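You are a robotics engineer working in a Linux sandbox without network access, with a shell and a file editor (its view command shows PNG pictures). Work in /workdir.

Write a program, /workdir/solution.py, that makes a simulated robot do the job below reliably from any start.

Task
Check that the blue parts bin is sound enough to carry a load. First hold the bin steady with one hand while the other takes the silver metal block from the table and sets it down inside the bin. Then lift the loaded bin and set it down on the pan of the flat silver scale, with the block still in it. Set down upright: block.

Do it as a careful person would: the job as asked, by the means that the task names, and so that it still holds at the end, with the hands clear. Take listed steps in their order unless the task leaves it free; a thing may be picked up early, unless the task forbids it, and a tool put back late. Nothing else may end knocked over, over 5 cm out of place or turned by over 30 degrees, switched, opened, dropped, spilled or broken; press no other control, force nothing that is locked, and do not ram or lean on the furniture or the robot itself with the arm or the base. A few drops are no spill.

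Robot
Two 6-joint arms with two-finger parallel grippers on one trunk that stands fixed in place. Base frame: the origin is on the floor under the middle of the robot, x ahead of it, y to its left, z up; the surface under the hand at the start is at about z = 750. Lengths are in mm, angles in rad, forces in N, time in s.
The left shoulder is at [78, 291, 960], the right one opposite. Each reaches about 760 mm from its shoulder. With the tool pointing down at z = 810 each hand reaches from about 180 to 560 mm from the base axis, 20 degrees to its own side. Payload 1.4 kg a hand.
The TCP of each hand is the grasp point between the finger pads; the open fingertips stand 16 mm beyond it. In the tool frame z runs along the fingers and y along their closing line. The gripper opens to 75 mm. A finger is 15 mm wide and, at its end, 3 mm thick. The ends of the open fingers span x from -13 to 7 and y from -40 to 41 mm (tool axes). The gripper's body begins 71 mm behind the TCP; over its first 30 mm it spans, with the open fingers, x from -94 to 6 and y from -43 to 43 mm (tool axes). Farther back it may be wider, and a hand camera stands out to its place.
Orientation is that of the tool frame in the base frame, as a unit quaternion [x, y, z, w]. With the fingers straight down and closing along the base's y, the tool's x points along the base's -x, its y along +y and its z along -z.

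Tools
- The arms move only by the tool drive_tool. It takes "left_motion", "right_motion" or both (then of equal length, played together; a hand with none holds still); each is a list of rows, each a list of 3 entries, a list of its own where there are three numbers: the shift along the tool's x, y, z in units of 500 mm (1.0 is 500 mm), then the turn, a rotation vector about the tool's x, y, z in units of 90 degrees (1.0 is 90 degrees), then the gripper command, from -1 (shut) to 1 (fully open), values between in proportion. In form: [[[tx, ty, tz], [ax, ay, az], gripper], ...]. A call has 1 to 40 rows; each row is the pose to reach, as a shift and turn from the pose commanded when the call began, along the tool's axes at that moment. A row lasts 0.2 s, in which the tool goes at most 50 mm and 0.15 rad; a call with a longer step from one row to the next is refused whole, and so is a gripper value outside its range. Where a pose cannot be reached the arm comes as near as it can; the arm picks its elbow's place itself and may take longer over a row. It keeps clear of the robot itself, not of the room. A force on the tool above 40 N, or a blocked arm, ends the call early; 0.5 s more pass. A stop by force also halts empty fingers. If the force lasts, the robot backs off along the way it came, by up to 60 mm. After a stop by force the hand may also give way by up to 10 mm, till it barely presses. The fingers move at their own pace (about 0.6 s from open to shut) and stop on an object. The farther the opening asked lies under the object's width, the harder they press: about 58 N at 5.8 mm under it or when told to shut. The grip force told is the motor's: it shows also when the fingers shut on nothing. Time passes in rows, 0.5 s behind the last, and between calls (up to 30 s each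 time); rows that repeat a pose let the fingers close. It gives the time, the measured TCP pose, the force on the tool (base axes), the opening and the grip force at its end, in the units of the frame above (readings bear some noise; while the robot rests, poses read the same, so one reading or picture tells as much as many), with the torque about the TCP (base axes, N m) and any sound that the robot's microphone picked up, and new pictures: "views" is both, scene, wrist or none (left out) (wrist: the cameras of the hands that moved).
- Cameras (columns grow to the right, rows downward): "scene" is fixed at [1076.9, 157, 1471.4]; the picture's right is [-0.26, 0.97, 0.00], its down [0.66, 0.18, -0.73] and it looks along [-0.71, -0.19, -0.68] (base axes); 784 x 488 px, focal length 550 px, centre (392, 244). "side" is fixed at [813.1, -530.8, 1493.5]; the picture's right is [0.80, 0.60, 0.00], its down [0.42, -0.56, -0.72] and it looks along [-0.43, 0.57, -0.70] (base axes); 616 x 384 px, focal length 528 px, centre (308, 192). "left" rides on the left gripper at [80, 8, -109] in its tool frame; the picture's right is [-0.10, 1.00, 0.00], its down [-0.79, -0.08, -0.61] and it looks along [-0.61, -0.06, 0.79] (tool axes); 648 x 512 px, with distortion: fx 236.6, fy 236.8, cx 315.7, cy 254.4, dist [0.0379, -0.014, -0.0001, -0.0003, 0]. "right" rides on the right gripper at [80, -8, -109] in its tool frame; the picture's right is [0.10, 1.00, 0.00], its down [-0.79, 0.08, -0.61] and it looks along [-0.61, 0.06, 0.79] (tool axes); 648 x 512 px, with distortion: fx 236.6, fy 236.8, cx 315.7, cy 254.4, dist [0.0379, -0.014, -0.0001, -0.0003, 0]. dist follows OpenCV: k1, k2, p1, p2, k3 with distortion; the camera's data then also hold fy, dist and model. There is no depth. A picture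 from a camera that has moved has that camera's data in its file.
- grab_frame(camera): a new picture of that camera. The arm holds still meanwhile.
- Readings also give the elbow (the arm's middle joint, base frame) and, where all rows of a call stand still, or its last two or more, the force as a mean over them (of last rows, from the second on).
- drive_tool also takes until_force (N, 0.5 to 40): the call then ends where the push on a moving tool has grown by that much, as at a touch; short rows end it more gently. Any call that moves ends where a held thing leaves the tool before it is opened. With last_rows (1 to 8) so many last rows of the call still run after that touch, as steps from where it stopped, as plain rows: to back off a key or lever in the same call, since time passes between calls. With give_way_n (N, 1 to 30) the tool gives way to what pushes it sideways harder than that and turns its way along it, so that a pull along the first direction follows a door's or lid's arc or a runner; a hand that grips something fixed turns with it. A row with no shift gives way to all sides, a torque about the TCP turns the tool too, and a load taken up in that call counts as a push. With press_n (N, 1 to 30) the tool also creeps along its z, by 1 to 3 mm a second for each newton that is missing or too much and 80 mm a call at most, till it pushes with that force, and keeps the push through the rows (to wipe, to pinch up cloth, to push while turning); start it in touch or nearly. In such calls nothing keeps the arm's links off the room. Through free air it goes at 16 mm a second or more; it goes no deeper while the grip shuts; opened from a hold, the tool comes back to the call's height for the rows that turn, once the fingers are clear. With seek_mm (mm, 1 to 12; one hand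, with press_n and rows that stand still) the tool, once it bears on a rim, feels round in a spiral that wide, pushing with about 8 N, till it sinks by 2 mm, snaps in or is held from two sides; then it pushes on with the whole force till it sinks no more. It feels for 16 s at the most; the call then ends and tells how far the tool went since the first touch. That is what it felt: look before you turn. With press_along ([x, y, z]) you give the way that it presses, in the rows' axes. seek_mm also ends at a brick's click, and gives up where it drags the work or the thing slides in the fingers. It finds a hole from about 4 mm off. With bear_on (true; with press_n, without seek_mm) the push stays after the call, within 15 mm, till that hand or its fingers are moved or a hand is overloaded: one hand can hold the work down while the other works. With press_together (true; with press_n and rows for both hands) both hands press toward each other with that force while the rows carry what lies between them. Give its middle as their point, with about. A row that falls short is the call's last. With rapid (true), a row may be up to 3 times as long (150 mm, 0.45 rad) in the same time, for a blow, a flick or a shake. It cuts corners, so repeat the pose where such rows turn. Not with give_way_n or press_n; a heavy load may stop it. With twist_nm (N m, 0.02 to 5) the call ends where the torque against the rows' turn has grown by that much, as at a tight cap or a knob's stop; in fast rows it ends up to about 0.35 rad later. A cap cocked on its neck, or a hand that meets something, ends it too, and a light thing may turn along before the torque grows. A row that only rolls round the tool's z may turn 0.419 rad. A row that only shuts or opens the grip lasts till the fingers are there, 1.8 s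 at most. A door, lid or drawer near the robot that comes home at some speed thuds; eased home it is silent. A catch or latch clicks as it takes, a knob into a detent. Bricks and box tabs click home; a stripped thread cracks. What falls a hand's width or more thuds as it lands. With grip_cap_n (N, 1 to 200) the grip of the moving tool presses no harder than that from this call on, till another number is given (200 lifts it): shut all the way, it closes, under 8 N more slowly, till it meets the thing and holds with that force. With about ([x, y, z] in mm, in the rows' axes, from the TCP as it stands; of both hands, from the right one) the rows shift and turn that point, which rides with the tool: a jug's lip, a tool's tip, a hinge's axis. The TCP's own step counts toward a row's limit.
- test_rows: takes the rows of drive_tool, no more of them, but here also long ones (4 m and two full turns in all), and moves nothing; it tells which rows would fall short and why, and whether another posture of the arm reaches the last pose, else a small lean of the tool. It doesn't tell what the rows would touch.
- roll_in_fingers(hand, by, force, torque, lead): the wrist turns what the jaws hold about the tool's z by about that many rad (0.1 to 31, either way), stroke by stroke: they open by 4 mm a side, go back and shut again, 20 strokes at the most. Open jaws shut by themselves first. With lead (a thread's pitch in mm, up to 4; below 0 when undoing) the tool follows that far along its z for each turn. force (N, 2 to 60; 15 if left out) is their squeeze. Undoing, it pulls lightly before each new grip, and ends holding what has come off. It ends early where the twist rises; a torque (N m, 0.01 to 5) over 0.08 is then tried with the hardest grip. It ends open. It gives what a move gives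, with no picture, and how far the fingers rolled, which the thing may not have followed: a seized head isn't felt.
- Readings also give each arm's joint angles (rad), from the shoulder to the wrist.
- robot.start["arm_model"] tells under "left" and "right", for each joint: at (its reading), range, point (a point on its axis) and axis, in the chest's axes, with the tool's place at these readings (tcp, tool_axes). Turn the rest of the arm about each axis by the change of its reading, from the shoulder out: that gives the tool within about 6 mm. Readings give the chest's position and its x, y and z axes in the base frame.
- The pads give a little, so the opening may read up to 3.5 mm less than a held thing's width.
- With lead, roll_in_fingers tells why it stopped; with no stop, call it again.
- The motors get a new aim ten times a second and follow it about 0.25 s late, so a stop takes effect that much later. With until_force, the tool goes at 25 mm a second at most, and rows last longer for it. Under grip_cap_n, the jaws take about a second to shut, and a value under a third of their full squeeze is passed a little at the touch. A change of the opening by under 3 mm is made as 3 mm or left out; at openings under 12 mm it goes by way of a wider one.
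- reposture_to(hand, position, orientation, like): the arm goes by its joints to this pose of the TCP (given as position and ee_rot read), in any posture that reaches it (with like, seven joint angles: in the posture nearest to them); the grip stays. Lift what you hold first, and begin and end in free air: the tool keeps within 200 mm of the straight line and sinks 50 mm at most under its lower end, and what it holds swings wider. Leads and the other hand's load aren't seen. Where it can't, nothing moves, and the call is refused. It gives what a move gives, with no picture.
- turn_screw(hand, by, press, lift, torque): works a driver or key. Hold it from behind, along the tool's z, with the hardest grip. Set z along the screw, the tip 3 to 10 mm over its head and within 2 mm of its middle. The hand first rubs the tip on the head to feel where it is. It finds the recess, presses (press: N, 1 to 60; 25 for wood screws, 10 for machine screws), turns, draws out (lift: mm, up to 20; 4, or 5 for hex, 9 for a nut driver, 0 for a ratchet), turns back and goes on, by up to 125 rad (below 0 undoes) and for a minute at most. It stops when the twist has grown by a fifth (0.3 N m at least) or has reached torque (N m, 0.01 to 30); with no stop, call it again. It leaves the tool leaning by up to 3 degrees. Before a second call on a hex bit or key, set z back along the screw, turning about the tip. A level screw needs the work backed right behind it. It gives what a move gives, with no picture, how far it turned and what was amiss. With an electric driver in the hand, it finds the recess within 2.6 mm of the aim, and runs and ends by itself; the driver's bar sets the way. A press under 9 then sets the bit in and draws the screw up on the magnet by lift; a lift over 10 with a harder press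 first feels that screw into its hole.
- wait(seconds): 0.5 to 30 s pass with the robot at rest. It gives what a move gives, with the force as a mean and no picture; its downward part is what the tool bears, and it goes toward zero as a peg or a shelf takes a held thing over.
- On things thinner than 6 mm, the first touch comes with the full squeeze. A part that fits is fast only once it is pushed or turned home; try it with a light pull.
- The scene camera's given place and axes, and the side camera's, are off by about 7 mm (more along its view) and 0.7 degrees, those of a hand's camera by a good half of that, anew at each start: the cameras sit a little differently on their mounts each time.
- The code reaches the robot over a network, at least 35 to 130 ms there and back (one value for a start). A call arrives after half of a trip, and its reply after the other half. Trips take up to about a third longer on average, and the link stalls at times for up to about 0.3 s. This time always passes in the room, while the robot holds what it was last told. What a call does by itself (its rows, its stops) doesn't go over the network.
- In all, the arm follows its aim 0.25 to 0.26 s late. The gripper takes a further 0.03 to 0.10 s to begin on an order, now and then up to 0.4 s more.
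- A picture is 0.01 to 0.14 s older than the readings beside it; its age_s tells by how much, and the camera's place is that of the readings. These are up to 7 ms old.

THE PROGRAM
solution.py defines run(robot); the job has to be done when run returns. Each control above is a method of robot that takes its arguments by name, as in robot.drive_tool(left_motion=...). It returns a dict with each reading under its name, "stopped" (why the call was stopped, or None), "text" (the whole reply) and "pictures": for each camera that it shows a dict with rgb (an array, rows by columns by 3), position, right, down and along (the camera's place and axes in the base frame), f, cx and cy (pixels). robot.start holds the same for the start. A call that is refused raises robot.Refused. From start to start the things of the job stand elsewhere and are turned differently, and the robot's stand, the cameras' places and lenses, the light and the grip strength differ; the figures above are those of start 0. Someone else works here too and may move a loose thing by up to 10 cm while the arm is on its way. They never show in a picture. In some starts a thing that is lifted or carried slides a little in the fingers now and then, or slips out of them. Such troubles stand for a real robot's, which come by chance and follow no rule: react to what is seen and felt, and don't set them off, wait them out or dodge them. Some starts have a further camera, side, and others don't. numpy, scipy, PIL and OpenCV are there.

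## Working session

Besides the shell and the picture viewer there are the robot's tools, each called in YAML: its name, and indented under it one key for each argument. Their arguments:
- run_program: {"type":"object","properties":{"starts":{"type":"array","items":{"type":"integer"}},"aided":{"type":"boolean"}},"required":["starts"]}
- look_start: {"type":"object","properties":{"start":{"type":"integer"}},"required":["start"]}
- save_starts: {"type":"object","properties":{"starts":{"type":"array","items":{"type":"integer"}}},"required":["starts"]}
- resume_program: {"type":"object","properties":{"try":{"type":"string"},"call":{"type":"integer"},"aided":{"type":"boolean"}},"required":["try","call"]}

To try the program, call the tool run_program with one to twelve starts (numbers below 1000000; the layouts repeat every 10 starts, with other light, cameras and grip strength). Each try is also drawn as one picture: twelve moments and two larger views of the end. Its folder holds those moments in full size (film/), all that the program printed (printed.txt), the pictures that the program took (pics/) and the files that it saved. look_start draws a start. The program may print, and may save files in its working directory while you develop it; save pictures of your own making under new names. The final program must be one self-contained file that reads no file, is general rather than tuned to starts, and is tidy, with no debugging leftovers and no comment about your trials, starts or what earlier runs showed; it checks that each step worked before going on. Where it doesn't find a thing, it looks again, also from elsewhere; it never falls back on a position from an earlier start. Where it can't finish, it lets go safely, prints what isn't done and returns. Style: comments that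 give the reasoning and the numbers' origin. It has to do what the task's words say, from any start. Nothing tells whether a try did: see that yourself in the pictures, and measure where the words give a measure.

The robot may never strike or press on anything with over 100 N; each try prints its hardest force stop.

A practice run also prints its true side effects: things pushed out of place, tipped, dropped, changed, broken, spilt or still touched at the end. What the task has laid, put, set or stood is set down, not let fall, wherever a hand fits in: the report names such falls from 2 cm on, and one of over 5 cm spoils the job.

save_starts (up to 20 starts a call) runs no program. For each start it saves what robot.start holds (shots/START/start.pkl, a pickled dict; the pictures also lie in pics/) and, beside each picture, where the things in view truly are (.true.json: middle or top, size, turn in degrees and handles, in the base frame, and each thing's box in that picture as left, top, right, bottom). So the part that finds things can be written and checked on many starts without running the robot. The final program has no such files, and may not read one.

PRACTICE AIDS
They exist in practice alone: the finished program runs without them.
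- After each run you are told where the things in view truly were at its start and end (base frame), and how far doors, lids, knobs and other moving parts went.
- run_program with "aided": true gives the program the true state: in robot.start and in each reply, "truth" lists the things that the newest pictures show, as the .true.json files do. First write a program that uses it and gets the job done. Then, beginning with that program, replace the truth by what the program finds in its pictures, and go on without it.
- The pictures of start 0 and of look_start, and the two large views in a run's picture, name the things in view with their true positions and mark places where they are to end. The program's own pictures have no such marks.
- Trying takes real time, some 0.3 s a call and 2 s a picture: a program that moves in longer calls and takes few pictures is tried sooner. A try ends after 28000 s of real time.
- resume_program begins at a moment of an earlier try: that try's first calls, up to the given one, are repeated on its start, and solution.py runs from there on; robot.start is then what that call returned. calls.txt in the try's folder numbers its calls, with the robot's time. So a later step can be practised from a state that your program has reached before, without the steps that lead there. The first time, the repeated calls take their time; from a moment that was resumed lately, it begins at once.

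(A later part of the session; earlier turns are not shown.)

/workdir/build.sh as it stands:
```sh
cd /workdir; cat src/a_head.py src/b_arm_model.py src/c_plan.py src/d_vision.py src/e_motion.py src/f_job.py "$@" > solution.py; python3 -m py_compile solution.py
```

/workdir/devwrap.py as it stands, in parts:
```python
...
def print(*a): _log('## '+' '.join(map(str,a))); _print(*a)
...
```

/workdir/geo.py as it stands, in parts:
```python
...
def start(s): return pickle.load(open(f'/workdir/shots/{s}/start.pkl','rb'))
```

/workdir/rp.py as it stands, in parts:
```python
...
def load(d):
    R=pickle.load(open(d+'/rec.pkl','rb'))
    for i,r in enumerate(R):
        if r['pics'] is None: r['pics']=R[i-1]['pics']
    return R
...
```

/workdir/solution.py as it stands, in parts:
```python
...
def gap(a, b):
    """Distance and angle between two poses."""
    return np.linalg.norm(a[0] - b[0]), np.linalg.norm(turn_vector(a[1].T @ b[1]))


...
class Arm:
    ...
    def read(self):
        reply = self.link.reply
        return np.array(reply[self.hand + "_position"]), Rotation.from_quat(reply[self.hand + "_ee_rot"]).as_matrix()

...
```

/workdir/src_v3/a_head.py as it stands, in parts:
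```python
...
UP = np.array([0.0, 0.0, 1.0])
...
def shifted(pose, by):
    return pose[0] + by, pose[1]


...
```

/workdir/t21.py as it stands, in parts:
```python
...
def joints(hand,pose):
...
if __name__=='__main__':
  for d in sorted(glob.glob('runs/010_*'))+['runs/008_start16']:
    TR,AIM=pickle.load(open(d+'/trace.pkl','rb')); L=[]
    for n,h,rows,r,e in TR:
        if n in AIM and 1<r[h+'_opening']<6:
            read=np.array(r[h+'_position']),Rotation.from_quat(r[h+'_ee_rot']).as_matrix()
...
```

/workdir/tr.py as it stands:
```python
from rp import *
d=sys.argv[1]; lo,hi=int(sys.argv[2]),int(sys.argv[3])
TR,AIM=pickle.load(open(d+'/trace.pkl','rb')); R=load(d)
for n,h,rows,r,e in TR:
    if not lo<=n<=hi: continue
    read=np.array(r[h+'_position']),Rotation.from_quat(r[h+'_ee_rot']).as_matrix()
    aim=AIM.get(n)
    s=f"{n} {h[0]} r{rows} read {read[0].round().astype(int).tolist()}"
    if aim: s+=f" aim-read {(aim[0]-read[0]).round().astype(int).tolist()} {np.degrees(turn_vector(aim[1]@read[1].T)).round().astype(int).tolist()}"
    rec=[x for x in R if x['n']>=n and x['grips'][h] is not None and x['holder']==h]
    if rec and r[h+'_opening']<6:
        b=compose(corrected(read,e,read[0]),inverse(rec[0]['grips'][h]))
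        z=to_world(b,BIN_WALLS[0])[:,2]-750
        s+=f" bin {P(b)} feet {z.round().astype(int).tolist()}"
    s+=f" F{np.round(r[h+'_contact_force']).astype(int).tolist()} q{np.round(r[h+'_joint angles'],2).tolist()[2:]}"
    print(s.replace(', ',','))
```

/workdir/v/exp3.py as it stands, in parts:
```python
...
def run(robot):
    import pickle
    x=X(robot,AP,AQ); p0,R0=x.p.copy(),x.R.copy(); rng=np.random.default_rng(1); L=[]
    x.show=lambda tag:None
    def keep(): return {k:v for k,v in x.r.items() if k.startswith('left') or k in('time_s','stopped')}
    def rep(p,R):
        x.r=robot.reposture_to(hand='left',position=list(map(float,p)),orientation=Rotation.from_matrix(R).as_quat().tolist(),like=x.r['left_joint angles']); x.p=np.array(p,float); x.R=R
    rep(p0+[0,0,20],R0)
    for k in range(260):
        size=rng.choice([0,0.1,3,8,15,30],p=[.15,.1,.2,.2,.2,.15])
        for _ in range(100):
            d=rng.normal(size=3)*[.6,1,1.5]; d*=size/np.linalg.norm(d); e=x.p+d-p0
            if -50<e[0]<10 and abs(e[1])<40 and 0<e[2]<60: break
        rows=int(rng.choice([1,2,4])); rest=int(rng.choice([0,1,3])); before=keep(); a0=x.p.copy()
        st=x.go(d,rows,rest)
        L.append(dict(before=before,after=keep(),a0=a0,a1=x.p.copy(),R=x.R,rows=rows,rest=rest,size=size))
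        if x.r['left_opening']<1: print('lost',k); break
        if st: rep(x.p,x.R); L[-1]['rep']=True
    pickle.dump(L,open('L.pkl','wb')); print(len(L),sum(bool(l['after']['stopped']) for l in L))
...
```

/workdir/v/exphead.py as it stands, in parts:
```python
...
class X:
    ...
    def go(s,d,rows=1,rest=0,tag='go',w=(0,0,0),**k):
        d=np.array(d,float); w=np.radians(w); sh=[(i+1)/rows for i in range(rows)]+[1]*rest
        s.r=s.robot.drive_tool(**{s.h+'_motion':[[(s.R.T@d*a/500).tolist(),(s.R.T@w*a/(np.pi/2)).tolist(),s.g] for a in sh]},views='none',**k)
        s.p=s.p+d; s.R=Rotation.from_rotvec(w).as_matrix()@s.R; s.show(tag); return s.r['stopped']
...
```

```bash
cd /workdir && cat runs/013_start32/printed.txt; export OMP_NUM_THREADS=1 OPENBLAS_NUM_THREADS=1; cp solution.py v/exp3.py; sh build.sh; cat > t23.py <<'EOF'
from t21 import *
np.set_printoptions(precision=1,suppress=True,linewidth=200)
L=pickle.load(open(sys.argv[1]+'/L.pkl','rb'))
def rd(r): return np.array(r['left_position']),Rotation.from_quat(r['left_ee_rot']).as_matrix()
for k,l in enumerate(L[:int(sys.argv[2])]):
    b,a=rd(l['before']),rd(l['after']); A0=l['a0'],l['R']; A1=l['a1'],l['R']; st=bool(l['after']['stopped'])
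    j0=np.degrees(joints('left',A1)-joints('left',b))
    print('STOP' if st else '    ',k,l['rows'],l['rest'],(l['a1']-l['a0']).round().astype(int),'lag0 %.0f'%gap(A0,b)[0],'pre %.0f %.1f'%(gap(A1,b)[0],np.degrees(gap(A1,b)[1])),j0[1:5],'' if st else 'post %.0f mv %.1f'%(gap(A1,a)[0],gap(a,b)[0]), l['after']['stopped'][11:17] if st else '')
EOF
python3 t23.py runs/013_start32 70
```

```text
260 10
     0 1 0 [ 2  1 -8] lag0 86 pre 78 11.5 [-3.6 -1.4 -7.3 -2.2] post 78 mv 2.2 
STOP 1 1 0 [-1  2  2] lag0 78 pre 79 11.2 [-4.2 -0.7 -7.  -2.4]  row 1 
     2 1 0 [  6 -13  -4] lag0 87 pre 87 12.0 [-1.  -6.6 -5.1 -1.9] post 56 mv 30.7 
     3 2 0 [ 0 -2 -8] lag0 56 pre 50 9.0 [-1.1 -0.8 -7.7 -1.8] post 57 mv 8.4 
     4 4 3 [-1 10 11] lag0 57 pre 66 9.2 [-3.7 -0.5 -5.6 -2.7] post 71 mv 5.4 
     5 1 3 [ -3 -12   9] lag0 71 pre 81 9.9 [-3.1 -3.8 -3.7 -1.2] post 77 mv 7.0 
     6 2 1 [ 6 -5 -3] lag0 77 pre 77 10.6 [-0.7 -6.4 -4.3 -1.5] post 55 mv 22.0 
     7 1 0 [-14  23  13] lag0 55 pre 67 8.4 [-8.2  6.7 -7.3 -3.3] post 85 mv 30.1 
     8 2 3 [  6   3 -13] lag0 85 pre 73 11.6 [-3.  -1.1 -8.  -2.8] post 69 mv 9.4 
     9 4 3 [0 0 0] lag0 69 pre 69 10.1 [-3.1 -1.5 -6.  -2.6] post 69 mv 0.1 
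     10 1 3 [-3  1  7] lag0 69 pre 75 10.2 [-4.3 -0.9 -5.5 -2.5] post 77 mv 1.9 
     11 4 3 [  3 -12   9] lag0 77 pre 88 10.5 [-2.2 -6.6 -2.3 -1.5] post 64 mv 24.3 
     12 4 1 [  3  28 -10] lag0 64 pre 55 9.1 [-3.8  2.6 -8.1 -4.5] post 76 mv 34.1 
     13 4 3 [ 1  7 -4] lag0 76 pre 71 10.9 [-4.  -0.1 -7.2 -3.4] post 75 mv 6.7 
     14 4 3 [-14 -18  20] lag0 75 pre 98 10.7 [-6.4 -1.2 -3.9 -0.5] post 73 mv 29.5 
     15 4 0 [0 0 0] lag0 73 pre 73 9.6 [-3.9 -1.4 -5.1 -1.7] post 73 mv 0.0 
     16 2 0 [0 0 3] lag0 73 pre 76 9.6 [-4.  -2.  -4.4 -1.6] post 79 mv 3.4 
     17 1 1 [ 0 -8  3] lag0 79 pre 83 10.4 [-3.1 -3.9 -4.3 -0.9] post 74 mv 9.9 
     18 1 0 [  3 -11 -28] lag0 74 pre 52 10.1 [-0.6 -0.5 -9.8 -0.6] post 48 mv 11.3 
     19 1 3 [-2  1 -2] lag0 48 pre 46 8.2 [-1.9  0.3 -7.2 -1.6] post 58 mv 11.4 
     20 2 1 [0 0 0] lag0 58 pre 58 9.2 [-1.9 -1.4 -6.6 -1.5] post 58 mv 0.2 
     21 1 1 [ 2 -3 -7] lag0 58 pre 52 9.2 [-0.9 -1.5 -7.5 -1.4] post 54 mv 4.0 
     22 1 0 [-1 -2  2] lag0 54 pre 56 8.9 [-1.5 -1.8 -6.4 -1.3] post 57 mv 1.8 
     23 1 3 [-1  2 -2] lag0 57 pre 54 8.9 [-1.8 -0.8 -6.9 -1.6] post 57 mv 2.6 
     24 1 3 [15 -1 -1] lag0 57 pre 60 9.0 [ 2.2 -8.2 -3.6 -2.1] post 63 mv 15.2 
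     25 1 3 [-1  2  2] lag0 63 pre 64 9.4 [-2.3 -2.1 -5.6 -2.2] post 65 mv 1.3 
     26 4 1 [-1 -2 -2] lag0 65 pre 62 9.4 [-2.2 -1.7 -6.1 -1.9] post 63 mv 0.5 
     27 1 1 [0 0 0] lag0 63 pre 63 9.4 [-2.2 -1.8 -6.1 -2. ] post 63 mv 0.0 
     28 4 3 [ -3 -13   7] lag0 63 pre 72 9.4 [-1.7 -4.2 -4.3 -0.6] post 63 mv 13.7 
     29 4 1 [0 0 0] lag0 63 pre 63 9.1 [-1.7 -2.8 -5.4 -1.4] post 63 mv 0.1 
     30 1 1 [1 0 3] lag0 63 pre 66 9.1 [-1.5 -3.8 -4.6 -1.4] post 63 mv 2.9 
     31 1 1 [-5 27 12] lag0 63 pre 74 9.1 [-6.6  2.9 -5.8 -3.7] post 82 mv 24.5 
     32 2 0 [  0 -15   2] lag0 82 pre 87 11.1 [-2.6 -5.1 -4.3 -0.8] post 68 mv 20.2 
     33 2 0 [ 1 -3  0] lag0 68 pre 69 9.5 [-1.9 -3.4 -4.9 -1.4] post 65 mv 4.4 
     34 1 3 [ 0  3 -8] lag0 65 pre 57 9.3 [-2.  -1.  -7.  -1.8] post 61 mv 3.9 
     35 4 0 [ -8   4 -12] lag0 61 pre 47 9.4 [ -4.1   4.7 -10.6  -2. ] post 81 mv 34.4 
     36 1 1 [0 0 0] lag0 81 pre 81 11.3 [-4.1 -1.5 -6.4 -2. ] post 81 mv 0.1 
     37 2 1 [-2 -7 -3] lag0 81 pre 80 11.4 [-3.7 -1.4 -7.  -1.2] post 78 mv 4.8 
     38 4 0 [0 0 0] lag0 78 pre 78 10.9 [-3.7 -1.7 -6.2 -1.6] post 78 mv 0.2 
     39 1 1 [ -3 -12   8] lag0 78 pre 88 10.9 [-3.3 -4.  -4.4 -0.3] post 79 mv 16.1 
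     40 1 0 [-27   9   9] lag0 79 pre 88 10.9 [-11.    8.5  -9.1  -1.4] post 74 mv 29.4 
     41 2 0 [-1 -3  0] lag0 74 pre 75 10.8 [-3.6 -1.4 -6.4 -1.3] post 75 mv 3.0 
     42 1 1 [-1  2 -1] lag0 75 pre 73 10.9 [-4.1 -0.3 -7.  -1.6] post 76 mv 3.6 
     43 1 1 [0 0 0] lag0 76 pre 76 11.0 [-3.7 -1.5 -6.5 -1.7] post 76 mv 0.1 
     44 1 1 [0 0 0] lag0 76 pre 76 11.0 [-3.7 -1.5 -6.5 -1.7] post 76 mv 0.1 
     45 4 3 [  5 -22 -20] lag0 76 pre 67 11.0 [ 0.7 -4.3 -8.3  0.3] post 66 mv 20.1 
     46 2 3 [0 0 3] lag0 66 pre 69 10.4 [-1.7 -3.2 -6.  -1.3] post 65 mv 3.7 
     47 4 0 [ 0  0 -3] lag0 65 pre 62 10.0 [-1.7 -2.1 -6.7 -1.3] post 63 mv 0.8 
     48 2 1 [0 0 0] lag0 63 pre 63 10.0 [-1.7 -2.2 -6.6 -1.5] post 63 mv 0.2 
     49 1 3 [0 0 0] lag0 63 pre 63 10.0 [-1.8 -2.1 -6.6 -1.5] post 63 mv 0.1 
     50 2 0 [ 7  2 13] lag0 63 pre 77 10.0 [-1.1 -6.4 -3.  -2. ] post 62 mv 15.4 
     51 2 1 [-1  1  3] lag0 62 pre 65 9.4 [-1.9 -2.9 -5.1 -2. ] post 66 mv 1.6 
     52 2 1 [-1 -3 -7] lag0 66 pre 59 9.7 [-1.4 -2.1 -6.8 -1.6] post 60 mv 1.5 
     53 4 3 [7 0 4] lag0 60 pre 65 9.7 [-0.1 -5.4 -4.7 -2. ] post 62 mv 7.2 
     54 1 0 [-1  0 -8] lag0 62 pre 55 9.5 [-1.5 -1.2 -7.3 -1.7] post 57 mv 2.4 
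     55 2 0 [ 2  0 -2] lag0 57 pre 55 9.3 [-1.1 -1.9 -6.8 -1.8] post 60 mv 5.4 
     56 1 0 [0 0 0] lag0 60 pre 60 9.7 [-1.5 -2.1 -6.6 -1.8] post 60 mv 0.1 
     57 4 3 [1 3 0] lag0 60 pre 60 9.8 [-1.6 -2.  -6.7 -2.2] post 61 mv 1.5 
     58 4 0 [ 7 -1 13] lag0 61 pre 75 9.9 [-0.4 -7.2 -2.7 -2.3] post 63 mv 13.2 
     59 1 0 [ 2  0 -8] lag0 63 pre 56 9.5 [-0.8 -2.5 -6.6 -2.3] post 65 mv 9.6 
     60 1 3 [ 2  7 -4] lag0 65 pre 61 10.4 [-1.9 -1.3 -7.5 -3. ] post 60 mv 6.4 
     61 2 1 [ 4 -6 13] lag0 60 pre 75 9.8 [-0.3 -7.4 -2.5 -1.9] post 63 mv 12.5 
     62 4 0 [0 0 3] lag0 63 pre 66 9.5 [-1.7 -3.4 -4.8 -1.9] post 66 mv 0.6 
     63 1 3 [0 1 3] lag0 66 pre 69 9.8 [-1.8 -3.6 -4.8 -2. ] post 65 mv 3.7 
     64 2 1 [  3  10 -10] lag0 65 pre 54 9.6 [-2.  -0.3 -7.6 -3. ] post 64 mv 12.7 
     65 1 1 [2 0 3] lag0 64 pre 66 10.0 [-1.7 -3.1 -5.6 -2.3] post 67 mv 0.8 
     66 2 0 [0 6 5] lag0 67 pre 71 10.0 [-2.7 -2.5 -5.1 -2.8] post 70 mv 5.7 
     67 1 3 [11 -3 -9] lag0 70 pre 64 10.2 [ 1.  -6.7 -4.8 -2.6] post 59 mv 10.9 
     68 2 3 [-12  17  21] lag0 59 pre 79 9.1 [-7.2  2.6 -4.7 -3.4] post 79 mv 19.5 
     69 2 1 [ 1 -2  1] lag0 79 pre 81 11.1 [-3.3 -3.1 -5.1 -2.5] post 79 mv 1.9 
```

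```bash
cd /workdir && export OMP_NUM_THREADS=1 OPENBLAS_NUM_THREADS=1; python3 t23.py runs/013_start32 999 > v/o.txt; grep STOP -B1 v/o.txt | grep -v '^--' | cut -c1-100; echo; echo 'non-stops with post>=84'; awk '!/STOP/{for(i=1;i<=NF;i++) if($i=="post" && $(i+1)>=86) print}' v/o.txt | cut -c1-100 | head -40
```

```text
     0 1 0 [ 2  1 -8] lag0 86 pre 78 11.5 [-3.6 -1.4 -7.3 -2.2] post 78 mv 2.2 
STOP 1 1 0 [-1  2  2] lag0 78 pre 79 11.2 [-4.2 -0.7 -7.  -2.4]  row 1 
     74 1 3 [0 0 0] lag0 81 pre 81 11.4 [-3.9 -1.6 -6.5 -1.9] post 81 mv 0.1 
STOP 75 4 0 [ 2  2 -1] lag0 81 pre 80 11.3 [-3.5 -2.3 -6.1 -2. ]  row 4 
     76 1 3 [0 0 0] lag0 91 pre 91 12.6 [-4.3 -2.4 -6.5 -2.3] post 84 mv 7.5 
STOP 77 2 3 [1 3 0] lag0 84 pre 84 11.6 [-3.9 -2.2 -6.  -2.8]  row 5 
     194 2 3 [-22  16  13] lag0 67 pre 78 10.0 [-10.8  10.5 -10.3  -2. ] post 84 mv 26.5 
STOP 195 1 0 [ 5  6 -3] lag0 84 pre 82 12.2 [-3.7 -1.6 -7.4 -2.7]  row 1 
STOP 196 2 0 [-15  -9  24] lag0 92 pre 117 12.6 [-7.6 -2.2 -3.5 -1.3]  row 2 
STOP 197 1 3 [0 0 0] lag0 93 pre 93 13.0 [-4.1 -2.9 -6.3 -2.7]  row 4 
     200 4 3 [0 0 0] lag0 77 pre 76 11.9 [-3.7 -1.3 -7.3 -2.9] post 77 mv 0.9 
STOP 201 4 1 [-2 -7  2] lag0 77 pre 81 11.9 [-3.6 -2.2 -6.6 -2. ]  row 5 
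     223 1 0 [0 0 0] lag0 69 pre 69 10.5 [-2.6 -1.9 -6.6 -2.3] post 69 mv 0.3 
STOP 224 4 0 [-10   8  -7] lag0 69 pre 60 10.5 [ -5.4   4.6 -10.2  -2.8]  row 4 
     228 2 0 [0 0 0] lag0 76 pre 76 11.3 [-3.5 -1.6 -6.8 -3. ] post 76 mv 0.1 
STOP 229 1 3 [-6 -8 12] lag0 76 pre 88 11.3 [-4.7 -2.2 -5.2 -2. ]  row 4 
     243 2 1 [0 0 0] lag0 76 pre 76 10.8 [-2.9 -2.8 -5.7 -1.6] post 76 mv 0.2 
STOP 244 2 0 [ 1 21 21] lag0 76 pre 96 10.7 [-5.4 -3.5 -2.1 -3.7]  row 2 

non-stops with post>=84
     140 2 0 [-3 14 -5] lag0 64 pre 57 10.0 [-4.3  3.6 -9.6 -3.1] post 88 mv 32.8 
     141 4 3 [0 0 0] lag0 88 pre 88 12.5 [-4.3 -1.4 -7.2 -2.5] post 88 mv 0.1 
```

```bash
cd /workdir && export OMP_NUM_THREADS=1 OPENBLAS_NUM_THREADS=1; cat > t24.py <<'EOF'
from t21 import *
np.set_printoptions(precision=1,suppress=True,linewidth=200)
L=pickle.load(open(sys.argv[1]+'/L.pkl','rb'))
def rd(r): return np.array(r['left_position']),Rotation.from_quat(r['left_ee_rot']).as_matrix()
for k,l in enumerate(L):
    b,a=rd(l['before']),rd(l['after']); A1=l['a1'],l['R']; st=bool(l['after']['stopped'])
    if st or gap(A1,a)[0]>=79.5:
        j=np.degrees(joints('left',A1)-joints('left',a))
        print('STOP' if st else '    ',k,l['rows'],l['rest'],l['size'],'post %.1f %.1f mv %.1f'%(gap(A1,a)[0],np.degrees(gap(A1,a)[1]),gap(a,b)[0]),j[1:],l['after']['left_contact_force'],l['after'].get('left_mean force'),'dt %.1f'%(l['after']['time_s']-l['before']['time_s']-.2*(l['rows']+l['rest'])))
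EOF
python3 t24.py runs/013_start32
```

```text
STOP 1 1 0 3.0 post 127.2 19.1 mv 49.0 [ -5.8  -2.2 -12.2  -4.5  -4.6] [1.1, 0.5, -3.2] None dt 1.1
     7 1 0 30.0 post 85.3 11.6 mv 30.1 [-4.6 -1.5 -6.2 -2.2 -2.3] [11.1, -4.6, -6.5] None dt 0.6
     31 1 1 30.0 post 81.7 11.1 mv 24.5 [-4.2 -1.6 -5.8 -2.2 -2.2] [8.9, -3.3, -6.9] None dt 0.6
     35 4 0 15.0 post 81.1 11.3 mv 34.4 [-4.1 -1.5 -6.4 -2.  -2.4] [8.2, -4.4, -6.3] None dt 0.6
     36 1 1 0.0 post 81.2 11.4 mv 0.1 [-4.1 -1.4 -6.6 -2.  -2.4] [8.2, -3.7, -6.1] [8.21, -3.22, -6.05] dt 0.6
     73 2 3 15.0 post 80.7 11.4 mv 16.1 [-4.  -1.6 -6.4 -1.9 -2.2] [7.9, -3.3, -5.7] [9.46, -3.21, -5.92] dt 0.6
     74 1 3 0.1 post 80.6 11.3 mv 0.1 [-3.9 -1.7 -6.3 -1.7 -2.1] [8.3, -2.5, -5.9] [8.38, -2.68, -6.42] dt 0.6
STOP 75 4 0 3.0 post 126.4 19.0 mv 47.2 [ -5.3  -3.2 -11.5  -3.9  -4.1] [0.4, 0.0, -3.5] None dt 1.1
     76 1 3 0.1 post 84.0 11.6 mv 7.5 [-4.  -2.1 -6.1 -2.5 -2.4] [6.1, -1.1, -6.7] [6.07, -2.31, -6.94] dt 0.5
STOP 77 2 3 3.0 post 126.1 18.7 mv 42.9 [ -5.5  -3.  -11.   -4.7  -4. ] [0.4, -0.6, -3.3] [-0.79, -0.03, -8.54] dt 1.1
     102 1 0 30.0 post 83.1 12.1 mv 39.4 [-4.1 -1.2 -7.5 -1.8 -2.5] [15.2, -5.2, -7.2] None dt 0.6
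     103 2 3 8.0 post 79.6 11.1 mv 9.2 [-4.1 -1.2 -6.5 -1.6 -2.5] [6.7, -1.2, -6.0] [7.03, -2.53, -7.07] dt 0.6
     111 1 0 15.0 post 82.7 11.6 mv 7.5 [-3.9 -2.5 -5.7 -2.8 -1.9] [-1.6, -0.2, -9.4] None dt 0.5
     112 4 3 0.0 post 82.5 11.6 mv 0.2 [-3.9 -2.4 -5.7 -2.8 -1.9] [0.9, -0.2, -7.4] [0.06, -0.79, -8.91] dt 0.6
     116 4 3 15.0 post 80.1 11.6 mv 22.2 [-4.2 -1.2 -6.7 -2.9 -1.9] [8.5, -3.2, -6.6] [8.73, -3.72, -5.81] dt 0.6
     140 2 0 15.0 post 88.1 12.5 mv 32.8 [-4.3 -1.4 -7.2 -2.5 -2. ] [9.4, -4.7, -7.5] None dt 0.6
     141 4 3 0.0 post 88.2 12.4 mv 0.1 [-4.2 -1.7 -7.  -2.5 -2. ] [6.9, -4.2, -7.1] [6.79, -3.36, -7.29] dt 0.6
     145 2 0 30.0 post 83.3 12.6 mv 29.4 [-4.3 -0.7 -8.1 -2.3 -2. ] [12.6, -6.1, -5.4] None dt 0.5
     150 1 0 8.0 post 82.0 11.7 mv 3.6 [-3.6 -2.5 -6.  -2.4 -2.1] [-9.4, 3.6, -10.1] None dt 0.6
     155 2 3 8.0 post 79.9 11.9 mv 9.2 [-3.9 -1.3 -7.2 -2.1 -2.3] [4.0, -2.3, -7.5] [6.16, -3.1, -6.57] dt 0.5
     186 2 1 8.0 post 83.6 12.1 mv 10.6 [-4.2 -1.  -7.4 -2.3 -2.3] [8.4, -3.7, -5.9] None dt 0.6
     194 2 3 30.0 post 84.4 12.2 mv 26.5 [-4.4 -1.  -7.4 -2.  -2.1] [8.4, -3.4, -5.7] [10.46, -4.49, -6.58] dt 0.6
STOP 195 1 0 8.0 post 123.2 19.3 mv 42.9 [ -5.2  -2.4 -12.4  -4.5  -3.6] [0.0, 1.1, -2.7] None dt 1.0
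STOP 196 2 0 30.0 post 132.8 20.1 mv 28.3 [ -5.6  -3.2 -12.1  -4.   -4.4] [0.7, 0.8, -4.4] None dt 1.0
STOP 197 1 3 0.0 post 138.5 20.8 mv 46.0 [ -5.7  -3.9 -11.8  -4.7  -4. ] [-1.0, -1.0, -4.4] [0.95, -0.3, -8.62] dt 1.1
     198 4 3 30.0 post 80.4 12.3 mv 29.5 [-4.1 -1.2 -7.4 -2.9 -1.9] [7.0, -3.9, -5.2] [9.07, -4.42, -5.43] dt 0.6
STOP 201 4 1 8.0 post 126.1 20.1 mv 46.3 [ -5.2  -3.1 -12.6  -4.1  -4.1] [0.3, 0.5, -4.6] None dt 1.0
     207 2 0 8.0 post 79.6 11.2 mv 3.5 [-3.8 -2.1 -5.9 -2.1 -2.3] [1.6, -0.8, -8.0] None dt 0.5
STOP 224 4 0 15.0 post 103.8 16.1 mv 46.6 [ -4.7  -1.7 -10.5  -4.2  -3.7] [-0.1, 0.9, -2.4] None dt 1.0
STOP 229 1 3 15.0 post 117.2 17.4 mv 31.2 [ -5.2  -2.8 -10.5  -4.   -4.2] [1.1, 0.3, -3.5] [2.91, -0.35, -9.13] dt 1.1
     238 1 0 8.0 post 83.2 11.9 mv 19.0 [-3.9 -1.8 -6.8 -2.  -2.5] [10.3, -3.7, -6.9] None dt 0.5
     239 4 1 0.0 post 83.4 11.9 mv 0.2 [-3.9 -1.9 -6.7 -2.  -2.5] [6.2, -0.7, -7.1] [5.54, -1.82, -7.13] dt 0.6
     240 4 0 3.0 post 80.2 11.7 mv 3.7 [-3.9 -1.5 -7.  -2.1 -2.6] [8.4, -4.2, -6.1] None dt 0.6
     241 4 3 0.0 post 80.4 11.7 mv 0.2 [-3.9 -1.5 -6.9 -2.1 -2.6] [7.0, -2.9, -6.3] [7.71, -3.15, -6.4] dt 0.5
STOP 244 2 0 30.0 post 133.7 20.3 mv 48.1 [ -5.4  -4.2 -11.4  -4.7  -3.7] [0.6, 0.3, -3.1] None dt 1.1
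```

```bash
cd /workdir && export OMP_NUM_THREADS=1 OPENBLAS_NUM_THREADS=1; cat > t25.py <<'EOF'
from t21 import *
L=pickle.load(open('runs/013_start32/L.pkl','rb'))
def rd(r,h='left'): return np.array(r[h+'_position']),Rotation.from_quat(r[h+'_ee_rot']).as_matrix()
pts=[]
for l in L:
    if not l['after']['stopped']: pts.append((np.linalg.norm(l['after']['left_contact_force']),gap((l['a1'],l['R']),rd(l['after']))[0],0 if l['size'] else 1))
for d in sorted(glob.glob('runs/010_*'))+['runs/008_start16']:
    TR,AIM=pickle.load(open(d+'/trace.pkl','rb'))
    for n,h,rows,r,e in TR:
        if d.endswith('15') and n>=38 or d.endswith('32') and n>=68: break
        if n in AIM and 1<r[h+'_opening']<6: pts.append((np.linalg.norm(r[h+'_contact_force']),gap(shifted(AIM[n],6*UP),rd(r,h))[0],2))
im=np.full((520,820,3),255,np.uint8)
for v in range(0,101,10): cv2.line(im,(20,510-5*v),(820,510-5*v),(220,220,220)); cv2.putText(im,str(v),(0,510-5*v),0,.35,(0,0,0))
for v in range(0,21,2): cv2.line(im,(20+40*v,0),(20+40*v,510),(220,220,220)); cv2.putText(im,str(v),(20+40*v,519),0,.35,(0,0,0))
for f,g,c in pts: cv2.circle(im,(int(20+40*f),int(510-5*g)),2,[(255,0,0),(0,160,0),(0,0,255)][c],-1)
cv2.imwrite('v/sc.png',im)
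EOF
python3 t25.py
```

```text
(no output)
```

View /workdir/v/sc.png

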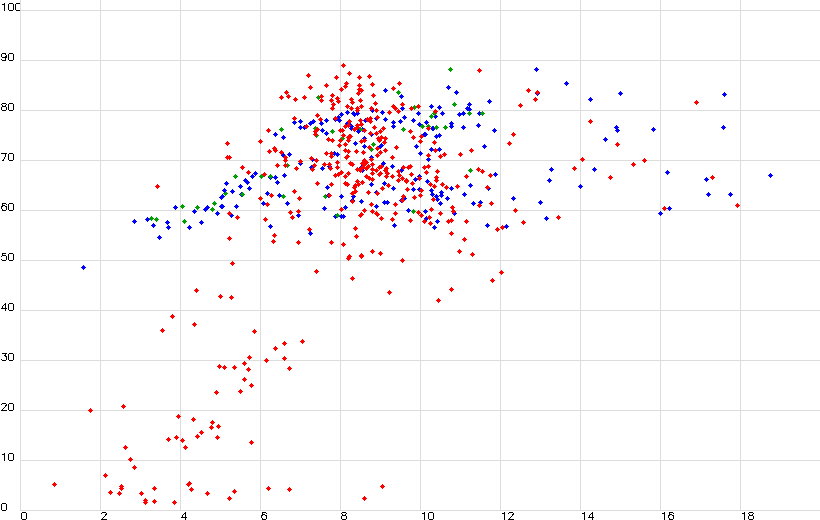

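```bash
cd /workdir && export OMP_NUM_THREADS=1 OPENBLAS_NUM_THREADS=1; for s in 7 16 21 24 29 30 38; do grep -h "take bin" runs/010_start$s/log.txt | sed "s/^/$s: /"; done; python3 tr.py runs/010_start29 40 95 | cut -c1-170 | grep " bin " | awk 'NR%3==0'
```

```text
7: 20 35s take bin left open 2.7 grip [-74.1 -21.4 102.6] 58
16: 10 22s take bin left open 2.9 grip [ 73.2  15.8 103.6] 59
21: 10 22s take bin left open 2.8 grip [ 72.7  31.  104.6] 58
24: 9 21s take bin left open 2.7 grip [ 72.1  21.4 102.4] 58
24: 57 101s take bin left open 2.9 grip [ 70.7  20.2 103.4] 58
29: 10 23s take bin left open 2.7 grip [-71.4 -34.1 102.4] 58
30: 9 20s take bin left open 2.8 grip [-71.8 -21.2 101.9] 58
30: 51 84s take bin left open 2.8 grip [-71.  -20.1 103.7] 52
38: 17 38s take bin left open 2.9 grip [ 71.3 -31.2 103.3] 58
43 l r3 read [557,101,896] aim-read [21,-15,46] [-6,-7,-2] bin (533 33 803 y-135 t0) feet [53,53,52,53] F[-7,1,-7] q[0.0,1.74,-0.02,1.14,-0.3]
48 l r3 read [571,117,889] aim-read [21,-12,52] [-5,-8,-1] bin (551 48 796 y-130 t1) feet [47,47,44,44] F[3,-1,-6] q[0.0,1.72,-0.03,1.19,-0.26]
51 l r2 read [574,125,891] aim-read [24,-15,65] [-6,-10,-1] bin (565 54 798 y-122 t1) feet [49,49,47,46] F[5,-1,-8] q[0.0,1.76,-0.09,1.31,-0.17]
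54 l r3 read [580,134,893] aim-read [26,-15,70] [-6,-11,0] bin (580 63 800 y-115 t0) feet [51,51,50,50] F[4,0,-7] q[0.0,1.78,-0.12,1.43,-0.09]
57 l r3 read [583,141,894] aim-read [30,-16,74] [-6,-12,0] bin (593 72 800 y-107 t1) feet [52,51,49,50] F[1,0,-7] q[0.0,1.78,-0.13,1.56,-0.01]
62 l r3 read [589,148,901] aim-read [31,-16,62] [-6,-11,0] bin (614 79 808 y-99 t1) feet [57,56,59,60] F[-5,2,-5] q[0.0,1.75,-0.11,1.69,0.06]
65 l r3 read [595,153,894] aim-read [33,-15,62] [-6,-11,1] bin (628 88 801 y-91 t0) feet [51,51,52,52] F[-4,2,-5] q[0.0,1.71,-0.08,1.82,0.16]
68 l r3 read [604,156,896] aim-read [32,-14,60] [-6,-12,1] bin (645 97 803 y-83 t0) feet [53,53,53,53] F[-5,4,-6] q[0.0,1.62,-0.01,1.95,0.24]
73 l r3 read [608,159,897] aim-read [33,-12,59] [-6,-12,2] bin (660 95 807 y-76 t1) feet [56,58,59,57] F[-5,3,-6] q[0.0,1.55,0.06,2.06,0.34]
76 l r3 read [613,163,896] aim-read [32,-11,56] [-5,-12,3] bin (673 107 807 y-68 t1) feet [55,57,58,56] F[-7,3,-7] q[0.0,1.44,0.17,2.18,0.45]
79 l r3 read [619,164,894] aim-read [31,-8,54] [-5,-12,3] bin (685 117 804 y-61 t1) feet [54,55,54,52] F[-9,5,-5] q[0.0,1.3,0.32,2.29,0.58]
82 l r3 read [626,166,893] aim-read [28,-6,52] [-3,-12,3] bin (697 129 802 y-54 t0) feet [52,53,52,51] F[-8,4,-6] q[0.0,1.1,0.51,2.39,0.72]
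87 l r2 read [620,172,881] aim-read [28,-3,57] [-3,-12,3] bin (696 136 781 y-51 t1) feet [33,31,29,31] F[6,-4,-6] q[0.0,1.06,0.58,2.42,0.78]
```

```bash
cd /workdir && cat > mkexp.py <<'EOF'
import pickle,sys,numpy as np
from scipy.spatial.transform import Rotation
d,n,body=sys.argv[1],int(sys.argv[2]),sys.argv[3]
TR,AIM=pickle.load(open(f'runs/{d}/trace.pkl','rb'))
open('solution.py','w').write(open('v/exphead.py').read()+open(body).read()+f"\nAP={AIM[n][0].tolist()}\nAQ={Rotation.from_matrix(AIM[n][1]).as_quat().tolist()}\n")
EOF
cat > v/body1.py <<'EOF'
def run(robot):
    import pickle
    x=X(robot,AP,AQ); p0,R0=x.p.copy(),x.R.copy(); rng=np.random.default_rng(1); L=[]
    x.show=lambda tag:None
    def keep(): return {k:v for k,v in x.r.items() if k.startswith('left') or k in('time_s','stopped')}
    def rep(p,R):
        x.r=robot.reposture_to(hand='left',position=list(map(float,p)),orientation=Rotation.from_matrix(R).as_quat().tolist(),like=x.r['left_joint angles']); x.p=np.array(p,float); x.R=R
    rep(p0+[0,0,30],R0)
    for k in range(200):
        size=rng.choice([0.1,3,8,15,30],p=[.1,.25,.25,.25,.15])
        for _ in range(100):
            d=rng.normal(size=3)*[.6,1,1.5]; d*=size/np.linalg.norm(d); e=x.p+d-p0
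            if -50<e[0]<10 and abs(e[1])<40 and 25<e[2]<85: break
        rows=int(rng.choice([1,2,4])); rest=int(rng.choice([0,1,3])); before=keep(); a0=x.p.copy()
        if k<140: st=x.go(d,rows,rest)
        else: rep(x.p+d,x.R); st=x.r['stopped']; rows=rest=0
        L.append(dict(before=before,after=keep(),a0=a0,a1=x.p.copy(),R=x.R,rows=rows,rest=rest,size=size))
        if x.r['left_opening']<1: print('lost',k); break
        if st: rep(x.p,x.R); L[-1]['rep']=True
    pickle.dump(L,open('L.pkl','wb')); print(len(L),sum(bool(l['after']['stopped']) for l in L))
EOF
python3 mkexp.py 010_start29 57 v/body1.py
```

```text
(no output)
```

resume_program:
  try: "010_start29"
  call: 57

```text
start 29: the program ran to its end; ended at 337 s after 201 calls; force stops 0; side effects: cover bin is still touched; picture: runs/014_start29/film.png
truly, at the start (base frame, mm): blue parts bin middle [474.0, 4.0, 812.0], turned -132.0 degrees; short test block middle [313.0, -159.0, 787.0], turned -174.0 degrees; cover bin top [474.0, 4.0, 754.0], turned -132.0 degrees; parts scale pan top [677.0, 143.0, 768.0], turned -135.0 degrees; usb stick middle [316.0, -340.0, 754.0], turned -65.0 degrees; speed dial middle [488.0, -350.0, 804.0], turned to 70.0 degrees (shut 0.0, open 70.0); down button middle [538.0, -293.0, 798.0], slid to -0.0 (shut 0.0, open 3.0); probe button middle [517.0, -319.0, 798.0], slid to -0.0 (shut 0.0, open 3.0); power switch middle [573.0, -264.0, 798.0], turned to 20.0 degrees (shut 0.0, open 20.0); up button middle [560.0, -311.0, 798.0], slid to -0.0 (shut 0.0, open 3.0); cycle button middle [539.0, -337.0, 798.0], slid to -0.0 (shut 0.0, open 3.0); jog box middle [558.0, -330.0, 773.0], turned -129.0 degrees; emergency stop middle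 [534.0, -387.0, 815.0], slid to 0.0 (shut 0.0, open 7.0); parts scale tare button middle [565.0, 178.0, 769.0], slid to -0.0 (shut 0.0, open 2.0)
truly, at the end (base frame, mm): blue parts bin middle [539.0, 76.0, 931.0], turned -106.0 degrees; short test block middle [582.0, 67.0, 910.0], turned 163.0 degrees; cover bin top [540.0, 76.0, 872.0], turned -106.0 degrees; parts scale pan top [677.0, 143.0, 768.0], turned -135.0 degrees; parts scale tare button middle [565.0, 178.0, 769.0], slid to -0.0 (shut 0.0, open 2.0); parts scale middle [665.0, 156.0, 759.0], turned -135.0 degrees; usb stick middle [316.0, -340.0, 754.0], turned -65.0 degrees; speed dial middle [488.0, -350.0, 804.0], turned to 70.0 degrees (shut 0.0, open 70.0); probe button middle [517.0, -319.0, 798.0], slid to -0.0 (shut 0.0, open 3.0); emergency stop middle [534.0, -387.0, 815.0], slid to 0.0 (shut 0.0, open 7.0); down button middle [538.0, -293.0, 798.0], slid to -0.0 (shut 0.0, open 3.0); cycle button middle [539.0, -337.0, 798.0], slid to -0.0 (shut 0.0, open 3.0); up button middle [560.0, -311.0, 798.0], slid to -0.0 (shut 0.0, open 3.0); jog box middle [558.0, -330.0, 773.0], turned -129.0 degrees; power switch middle [573.0, -264.0, 798.0], turned to 20.0 degrees (shut 0.0, open 20.0)
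truly, parts that move: speed dial turns from 0 (shut) to 70 (open) degrees: 70 at the start, 70 to 70 on the way, 70 at the end; down button slides from 0 (shut) to 3 (open) mm: -0 at the start, -0 to -0 on the way, -0 at the end; probe button slides from 0 (shut) to 3 (open) mm: -0 at the start, -0 to -0 on the way, -0 at the end; power switch turns from 0 (shut) to 20 (open) degrees: 20 at the start, 20 to 20 on the way, 20 at the end; up button slides from 0 (shut) to 3 (open) mm: -0 at the start, -0 to -0 on the way, -0 at the end; cycle button slides from 0 (shut) to 3 (open) mm: -0 at the start, -0 to -0 on the way, -0 at the end; emergency stop slides from 0 (shut) to 7 (open) mm: 0 at the start, 0 to 0 on the way, 0 at the end; parts scale tare button slides from 0 (shut) to 2 (open) mm: -0 at the start, -0 to -0 on the way, -0 at the end
200 0
```

```bash
cd /workdir && cat runs/014_start29/printed.txt; export OMP_NUM_THREADS=1 OPENBLAS_NUM_THREADS=1; sh build.sh; python3 t24.py runs/014_start29 | cut -c1-130 | awk '/STOP/ || $6>=85' | head -60
```

```text
200 0
     162 0 0 15.0 post 85.1 14.1 mv 11.3 [-3.6 -2.9 -7.4 -1.8 -1.7] [-1.8, -0.3, -9.8] None dt 0.9
```

```bash
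cd /workdir && export OMP_NUM_THREADS=1 OPENBLAS_NUM_THREADS=1; python3 t24.py runs/014_start29 | cut -c1-110 | head -30; python3 t23.py runs/014_start29 999 | awk '{for(i=1;i<=NF;i++) if($i=="post") print $(i+1)}' | sort -n | awk '{a[NR]=$1} END{print a[1],a[int(NR/4)],a[int(NR/2)],a[int(3*NR/4)],a[NR]}'; python3 - <<'EOF'
import json
t=json.load(open('/workdir/start0/pics/000_left.json')); print(t.keys())
import pickle
s=pickle.load(open('/workdir/shots/0/start.pkl','rb')); print([k for k in s.keys()]); print(s['arm_model']['left'])
EOF
```

```text
     0 4 3 8.0 post 80.1 13.4 mv 7.0 [-3.1 -2.6 -7.4 -1.9 -2. ] [-2.4, 0.0, -7.8] [-3.98, 0.53, -8.44] dt 0.6
     18 4 0 3.0 post 79.6 13.8 mv 0.7 [-3.6 -2.  -8.  -2.  -1.7] [1.7, -0.6, -7.5] None dt 0.6
     29 4 1 30.0 post 82.3 13.6 mv 22.3 [-3.2 -3.3 -6.9 -1.9 -1.7] [0.8, -0.6, -8.4] None dt 0.6
     30 4 3 3.0 post 81.5 13.7 mv 1.6 [-3.6 -2.6 -7.3 -1.8 -1.7] [1.6, -1.5, -8.4] [2.11, -1.58, -8.09] dt 0.6
     49 1 0 30.0 post 82.2 14.4 mv 37.8 [-3.4 -1.9 -8.9 -1.9 -1.9] [8.3, -2.5, -6.2] None dt 0.6
     50 1 1 3.0 post 82.9 14.5 mv 1.4 [-3.4 -2.  -9.  -1.6 -2. ] [2.6, -0.4, -6.6] None dt 0.7
     51 1 0 0.1 post 82.8 14.5 mv 0.1 [-3.4 -2.  -9.  -1.6 -2. ] [3.5, -1.1, -7.0] None dt 0.6
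     52 1 0 3.0 post 80.0 14.1 mv 2.9 [-3.3 -1.7 -8.8 -1.2 -2.1] [5.8, -1.6, -6.1] None dt 0.6
     65 2 0 30.0 post 80.8 13.5 mv 26.1 [-3.3 -2.8 -7.3 -2.1 -1.9] [-1.0, -0.4, -9.3] None dt 0.6
     67 1 3 15.0 post 80.3 13.4 mv 10.7 [-3.4 -2.7 -7.1 -2.  -1.9] [0.1, -0.2, -7.9] [-1.57, 0.36, -9.67] dt 0
     111 2 0 30.0 post 81.4 13.8 mv 24.2 [-3.1 -3.1 -7.4 -1.1 -2.3] [-1.0, 0.0, -9.2] None dt 0.6
     137 4 0 30.0 post 81.4 13.5 mv 25.3 [-3.2 -3.1 -7.1 -1.9 -1.7] [1.3, -0.9, -9.6] None dt 0.6
     158 0 0 15.0 post 80.8 14.4 mv 16.9 [-3.6 -1.5 -9.  -1.3 -2.2] [10.4, -4.3, -5.4] None dt 0.9
     162 0 0 15.0 post 85.1 14.1 mv 11.3 [-3.6 -2.9 -7.4 -1.8 -1.7] [-1.8, -0.3, -9.8] None dt 0.9
     163 0 0 3.0 post 82.6 13.6 mv 4.0 [-3.5 -2.8 -7.1 -1.7 -1.8] [0.4, 0.1, -8.4] None dt 0.8
     164 0 0 3.0 post 80.6 13.7 mv 0.5 [-3.4 -2.4 -7.7 -1.5 -1.8] [2.2, -1.2, -6.9] None dt 0.8
     179 0 0 15.0 post 83.5 13.9 mv 10.5 [-3.5 -2.7 -7.5 -1.6 -1.8] [-1.4, 0.6, -10.4] None dt 0.9
61 69 73 76 85
dict_keys(['position', 'right', 'down', 'along', 'f', 'cx', 'cy', 'fy', 'dist', 'model', 'age_s'])
['stopped', 'text', 'time_s', 'left_position', 'left_ee_rot', 'left_contact_force', 'left_wrist_torque', 'left_opening', 'left_gripper_force', 'left_joint angles', 'left_elbow', 'right_position', 'right_ee_rot', 'right_contact_force', 'right_wrist_torque', 'right_opening', 'right_gripper_force', 'right_joint angles', 'right_elbow', 'chest position', 'chest axes', 'pictures', 'arm_model']
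{'at': [0.4873, 0.18012, 0.0, 1.67185, 1.29119, 1.56678, 0.48695], 'range': [[-2.58309, 3.01942], [-1.53589, 2.05949], [0.0, 0.0], [0.03491, 3.05433], [-1.53589, 1.53589], [0.03491, 3.10669], [-2.05949, 2.05949]], 'point': [[60.0, 300.0, -40.9], [77.7, 290.6, 0.0], [77.7, 290.6, 0.0], [119.4, 268.5, 259.7], [342.1, 150.5, 249.4], [377.0, 132.0, 175.3], [341.9, 150.4, 140.1]], 'axis': [[0.0, 0.0, -1.0], [0.4682, 0.8836, 0.0], [0.0, 0.0, 0.0], [0.4682, 0.8836, 0.0], [0.4682, 0.8836, 0.0], [0.8836, -0.4682, -0.0015], [0.0032, 0.0028, 1.0]], 'slides': [False, False, False, False, False, False, False], 'tcp': [297.5, 150.1, 9.2], 'tool_axes': [[-1.0, 0.0003, 0.0032], [0.0002, 1.0, -0.0028], [-0.0032, -0.0028, -1.0]]}
```

```bash
cd /workdir && sed -e 's/if k<140:/if k<0:/' -e 's/range(200)/range(120)/' v/body1.py > v/body2.py; python3 mkexp.py 010_start32 67 v/body2.py
```

```text
(no output)
```

resume_program:
  try: "010_start32"
  call: 67

```text
start 32: the program ran to its end; ended at 212 s after 121 calls; force stops 0; side effects: cover bin is still touched; cover bin doesn't lie flat; short block does not stay where it was left; picture: runs/015_start32/film.png
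truly, at the start (base frame, mm): blue parts bin middle [557.0, -27.0, 812.0], turned 28.0 degrees; short test block middle [474.0, -175.0, 787.0], turned -11.0 degrees; cover bin top [557.0, -27.0, 754.0], turned 28.0 degrees; parts scale pan top [713.0, 107.0, 768.0], turned -135.0 degrees; parts scale tare button middle [600.0, 142.0, 769.0], slid to -0.0 (shut 0.0, open 2.0); usb stick middle [352.0, -375.0, 754.0], turned -65.0 degrees; speed dial middle [523.0, -385.0, 804.0], turned to 70.0 degrees (shut 0.0, open 70.0); probe button middle [552.0, -354.0, 798.0], slid to -0.0 (shut 0.0, open 3.0); down button middle [573.0, -329.0, 798.0], slid to -0.0 (shut 0.0, open 3.0); power switch middle [608.0, -300.0, 798.0], turned to 20.0 degrees (shut 0.0, open 20.0); cycle button middle [575.0, -373.0, 798.0], slid to -0.0 (shut 0.0, open 3.0); up button middle [595.0, -347.0, 798.0], slid to -0.0 (shut 0.0, open 3.0); jog box middle [593.0, -366.0, 773.0], turned -129.0 degrees; parts scale middle [700.0, 120.0, 759.0], turned -135.0 degrees; emergency stop middle [569.0, -423.0, 815.0], slid to 0.0 (shut 0.0, open 7.0)
truly, at the end (base frame, mm): blue parts bin middle [581.0, -45.0, 903.0], turned 36.0 degrees; short test block middle [602.0, -134.0, 848.0], turned 38.0 degrees; cover bin top [586.0, -24.0, 849.0], turned 36.0 degrees; parts scale pan top [713.0, 107.0, 768.0], turned -135.0 degrees; usb stick middle [352.0, -375.0, 754.0], turned -65.0 degrees; parts scale tare button middle [600.0, 142.0, 769.0], slid to -0.0 (shut 0.0, open 2.0); parts scale middle [700.0, 120.0, 759.0], turned -135.0 degrees; speed dial middle [523.0, -385.0, 804.0], turned to 70.0 degrees (shut 0.0, open 70.0); probe button middle [552.0, -354.0, 798.0], slid to -0.0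 (shut 0.0, open 3.0); down button middle [573.0, -329.0, 798.0], slid to -0.0 (shut 0.0, open 3.0); emergency stop middle [569.0, -423.0, 815.0], slid to 0.0 (shut 0.0, open 7.0); cycle button middle [575.0, -373.0, 798.0], slid to -0.0 (shut 0.0, open 3.0); up button middle [595.0, -347.0, 798.0], slid to -0.0 (shut 0.0, open 3.0); power switch middle [608.0, -300.0, 798.0], turned to 20.0 degrees (shut 0.0, open 20.0); jog box middle [593.0, -366.0, 773.0], turned -129.0 degrees
truly, parts that move: parts scale tare button slides from 0 (shut) to 2 (open) mm: -0 at the start, -0 to -0 on the way, -0 at the end; speed dial turns from 0 (shut) to 70 (open) degrees: 70 at the start, 70 to 70 on the way, 70 at the end; probe button slides from 0 (shut) to 3 (open) mm: -0 at the start, -0 to -0 on the way, -0 at the end; down button slides from 0 (shut) to 3 (open) mm: -0 at the start, -0 to -0 on the way, -0 at the end; power switch turns from 0 (shut) to 20 (open) degrees: 20 at the start, 20 to 20 on the way, 20 at the end; cycle button slides from 0 (shut) to 3 (open) mm: -0 at the start, -0 to -0 on the way, -0 at the end; up button slides from 0 (shut) to 3 (open) mm: -0 at the start, -0 to -0 on the way, -0 at the end; emergency stop slides from 0 (shut) to 7 (open) mm: 0 at the start, 0 to 0 on the way, 0 at the end
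120 0
```

```bash
cd /workdir && cat runs/015_start32/printed.txt; sed -e 's/if k<140:/if k<110:/' -e 's/range(200)/range(170)/' -e 's/rep(p0+\[0,0,30\],R0)/rep(p0+[0,0,45],R0)/' -e 's/25<e\[2\]<85/45<e[2]<105/' v/body1.py > v/body3.py; python3 mkexp.py 010_start15 37 v/body3.py
```

```text
120 0
```

resume_program:
  try: "010_start15"
  call: 37

```text
start 15: the program ran to its end; ended at 281 s after 192 calls; force stops 0; side effects: cover bin is still touched; cover bin doesn't lie flat; picture: runs/016_start15/film.png
truly, at the start (base frame, mm): blue parts bin middle [438.0, -13.0, 812.0], turned -115.0 degrees; short test block middle [259.0, -96.0, 787.0], turned -86.0 degrees; cover bin top [438.0, -13.0, 754.0], turned -115.0 degrees; parts scale pan top [677.0, 143.0, 768.0], turned -135.0 degrees; usb stick middle [316.0, -340.0, 754.0], turned -65.0 degrees; parts scale tare button middle [565.0, 177.0, 769.0], slid to -0.0 (shut 0.0, open 2.0); down button middle [538.0, -293.0, 798.0], slid to -0.0 (shut 0.0, open 3.0); probe button middle [517.0, -319.0, 798.0], slid to -0.0 (shut 0.0, open 3.0); speed dial middle [488.0, -350.0, 804.0], turned to 70.0 degrees (shut 0.0, open 70.0); power switch middle [573.0, -264.0, 798.0], turned to 20.0 degrees (shut 0.0, open 20.0); up button middle [560.0, -312.0, 798.0], slid to -0.0 (shut 0.0, open 3.0); cycle button middle [539.0, -337.0, 798.0], slid to -0.0 (shut 0.0, open 3.0); jog box middle [558.0, -330.0, 773.0], turned -129.0 degrees; emergency stop middle [534.0, -387.0, 815.0], slid to 0.0 (shut 0.0, open 7.0); parts scale middle [665.0, 156.0, 759.0], turned -135.0 degrees
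truly, at the end (base frame, mm): blue parts bin middle [386.0, 14.0, 882.0], turned -113.0 degrees; short test block middle [445.0, -48.0, 824.0], turned -113.0 degrees; cover bin top [367.0, 26.0, 828.0], turned -113.0 degrees; parts scale pan top [677.0, 143.0, 768.0], turned -135.0 degrees; usb stick middle [316.0, -340.0, 754.0], turned -65.0 degrees; speed dial middle [488.0, -350.0, 804.0], turned to 70.0 degrees (shut 0.0, open 70.0); parts scale tare button middle [565.0, 177.0, 769.0], slid to -0.0 (shut 0.0, open 2.0); probe button middle [517.0, -319.0, 798.0], slid to -0.0 (shut 0.0, open 3.0); emergency stop middle [534.0, -387.0, 815.0], slid to 0.0 (shut 0.0, open 7.0); down button middle [538.0, -293.0, 798.0], slid to -0.0 (shut 0.0, open 3.0); cycle button middle [539.0, -337.0, 798.0], slid to -0.0 (shut 0.0, open 3.0); up button middle [560.0, -312.0, 798.0], slid to -0.0 (shut 0.0, open 3.0); jog box middle [558.0, -330.0, 773.0], turned -129.0 degrees; power switch middle [573.0, -264.0, 798.0], turned to 20.0 degrees (shut 0.0, open 20.0); parts scale middle [665.0, 156.0, 759.0], turned -135.0 degrees
truly, parts that move: parts scale tare button slides from 0 (shut) to 2 (open) mm: -0 at the start, -0 to -0 on the way, -0 at the end; down button slides from 0 (shut) to 3 (open) mm: -0 at the start, -0 to -0 on the way, -0 at the end; probe button slides from 0 (shut) to 3 (open) mm: -0 at the start, -0 to -0 on the way, -0 at the end; speed dial turns from 0 (shut) to 70 (open) degrees: 70 at the start, 70 to 70 on the way, 70 at the end; power switch turns from 0 (shut) to 20 (open) degrees: 20 at the start, 20 to 20 on the way, 20 at the end; up button slides from 0 (shut) to 3 (open) mm: -0 at the start, -0 to -0 on the way, -0 at the end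; cycle button slides from 0 (shut) to 3 (open) mm: -0 at the start, -0 to -0 on the way, -0 at the end; emergency stop slides from 0 (shut) to 7 (open) mm: 0 at the start, 0 to 0 on the way, 0 at the end
170 21
```

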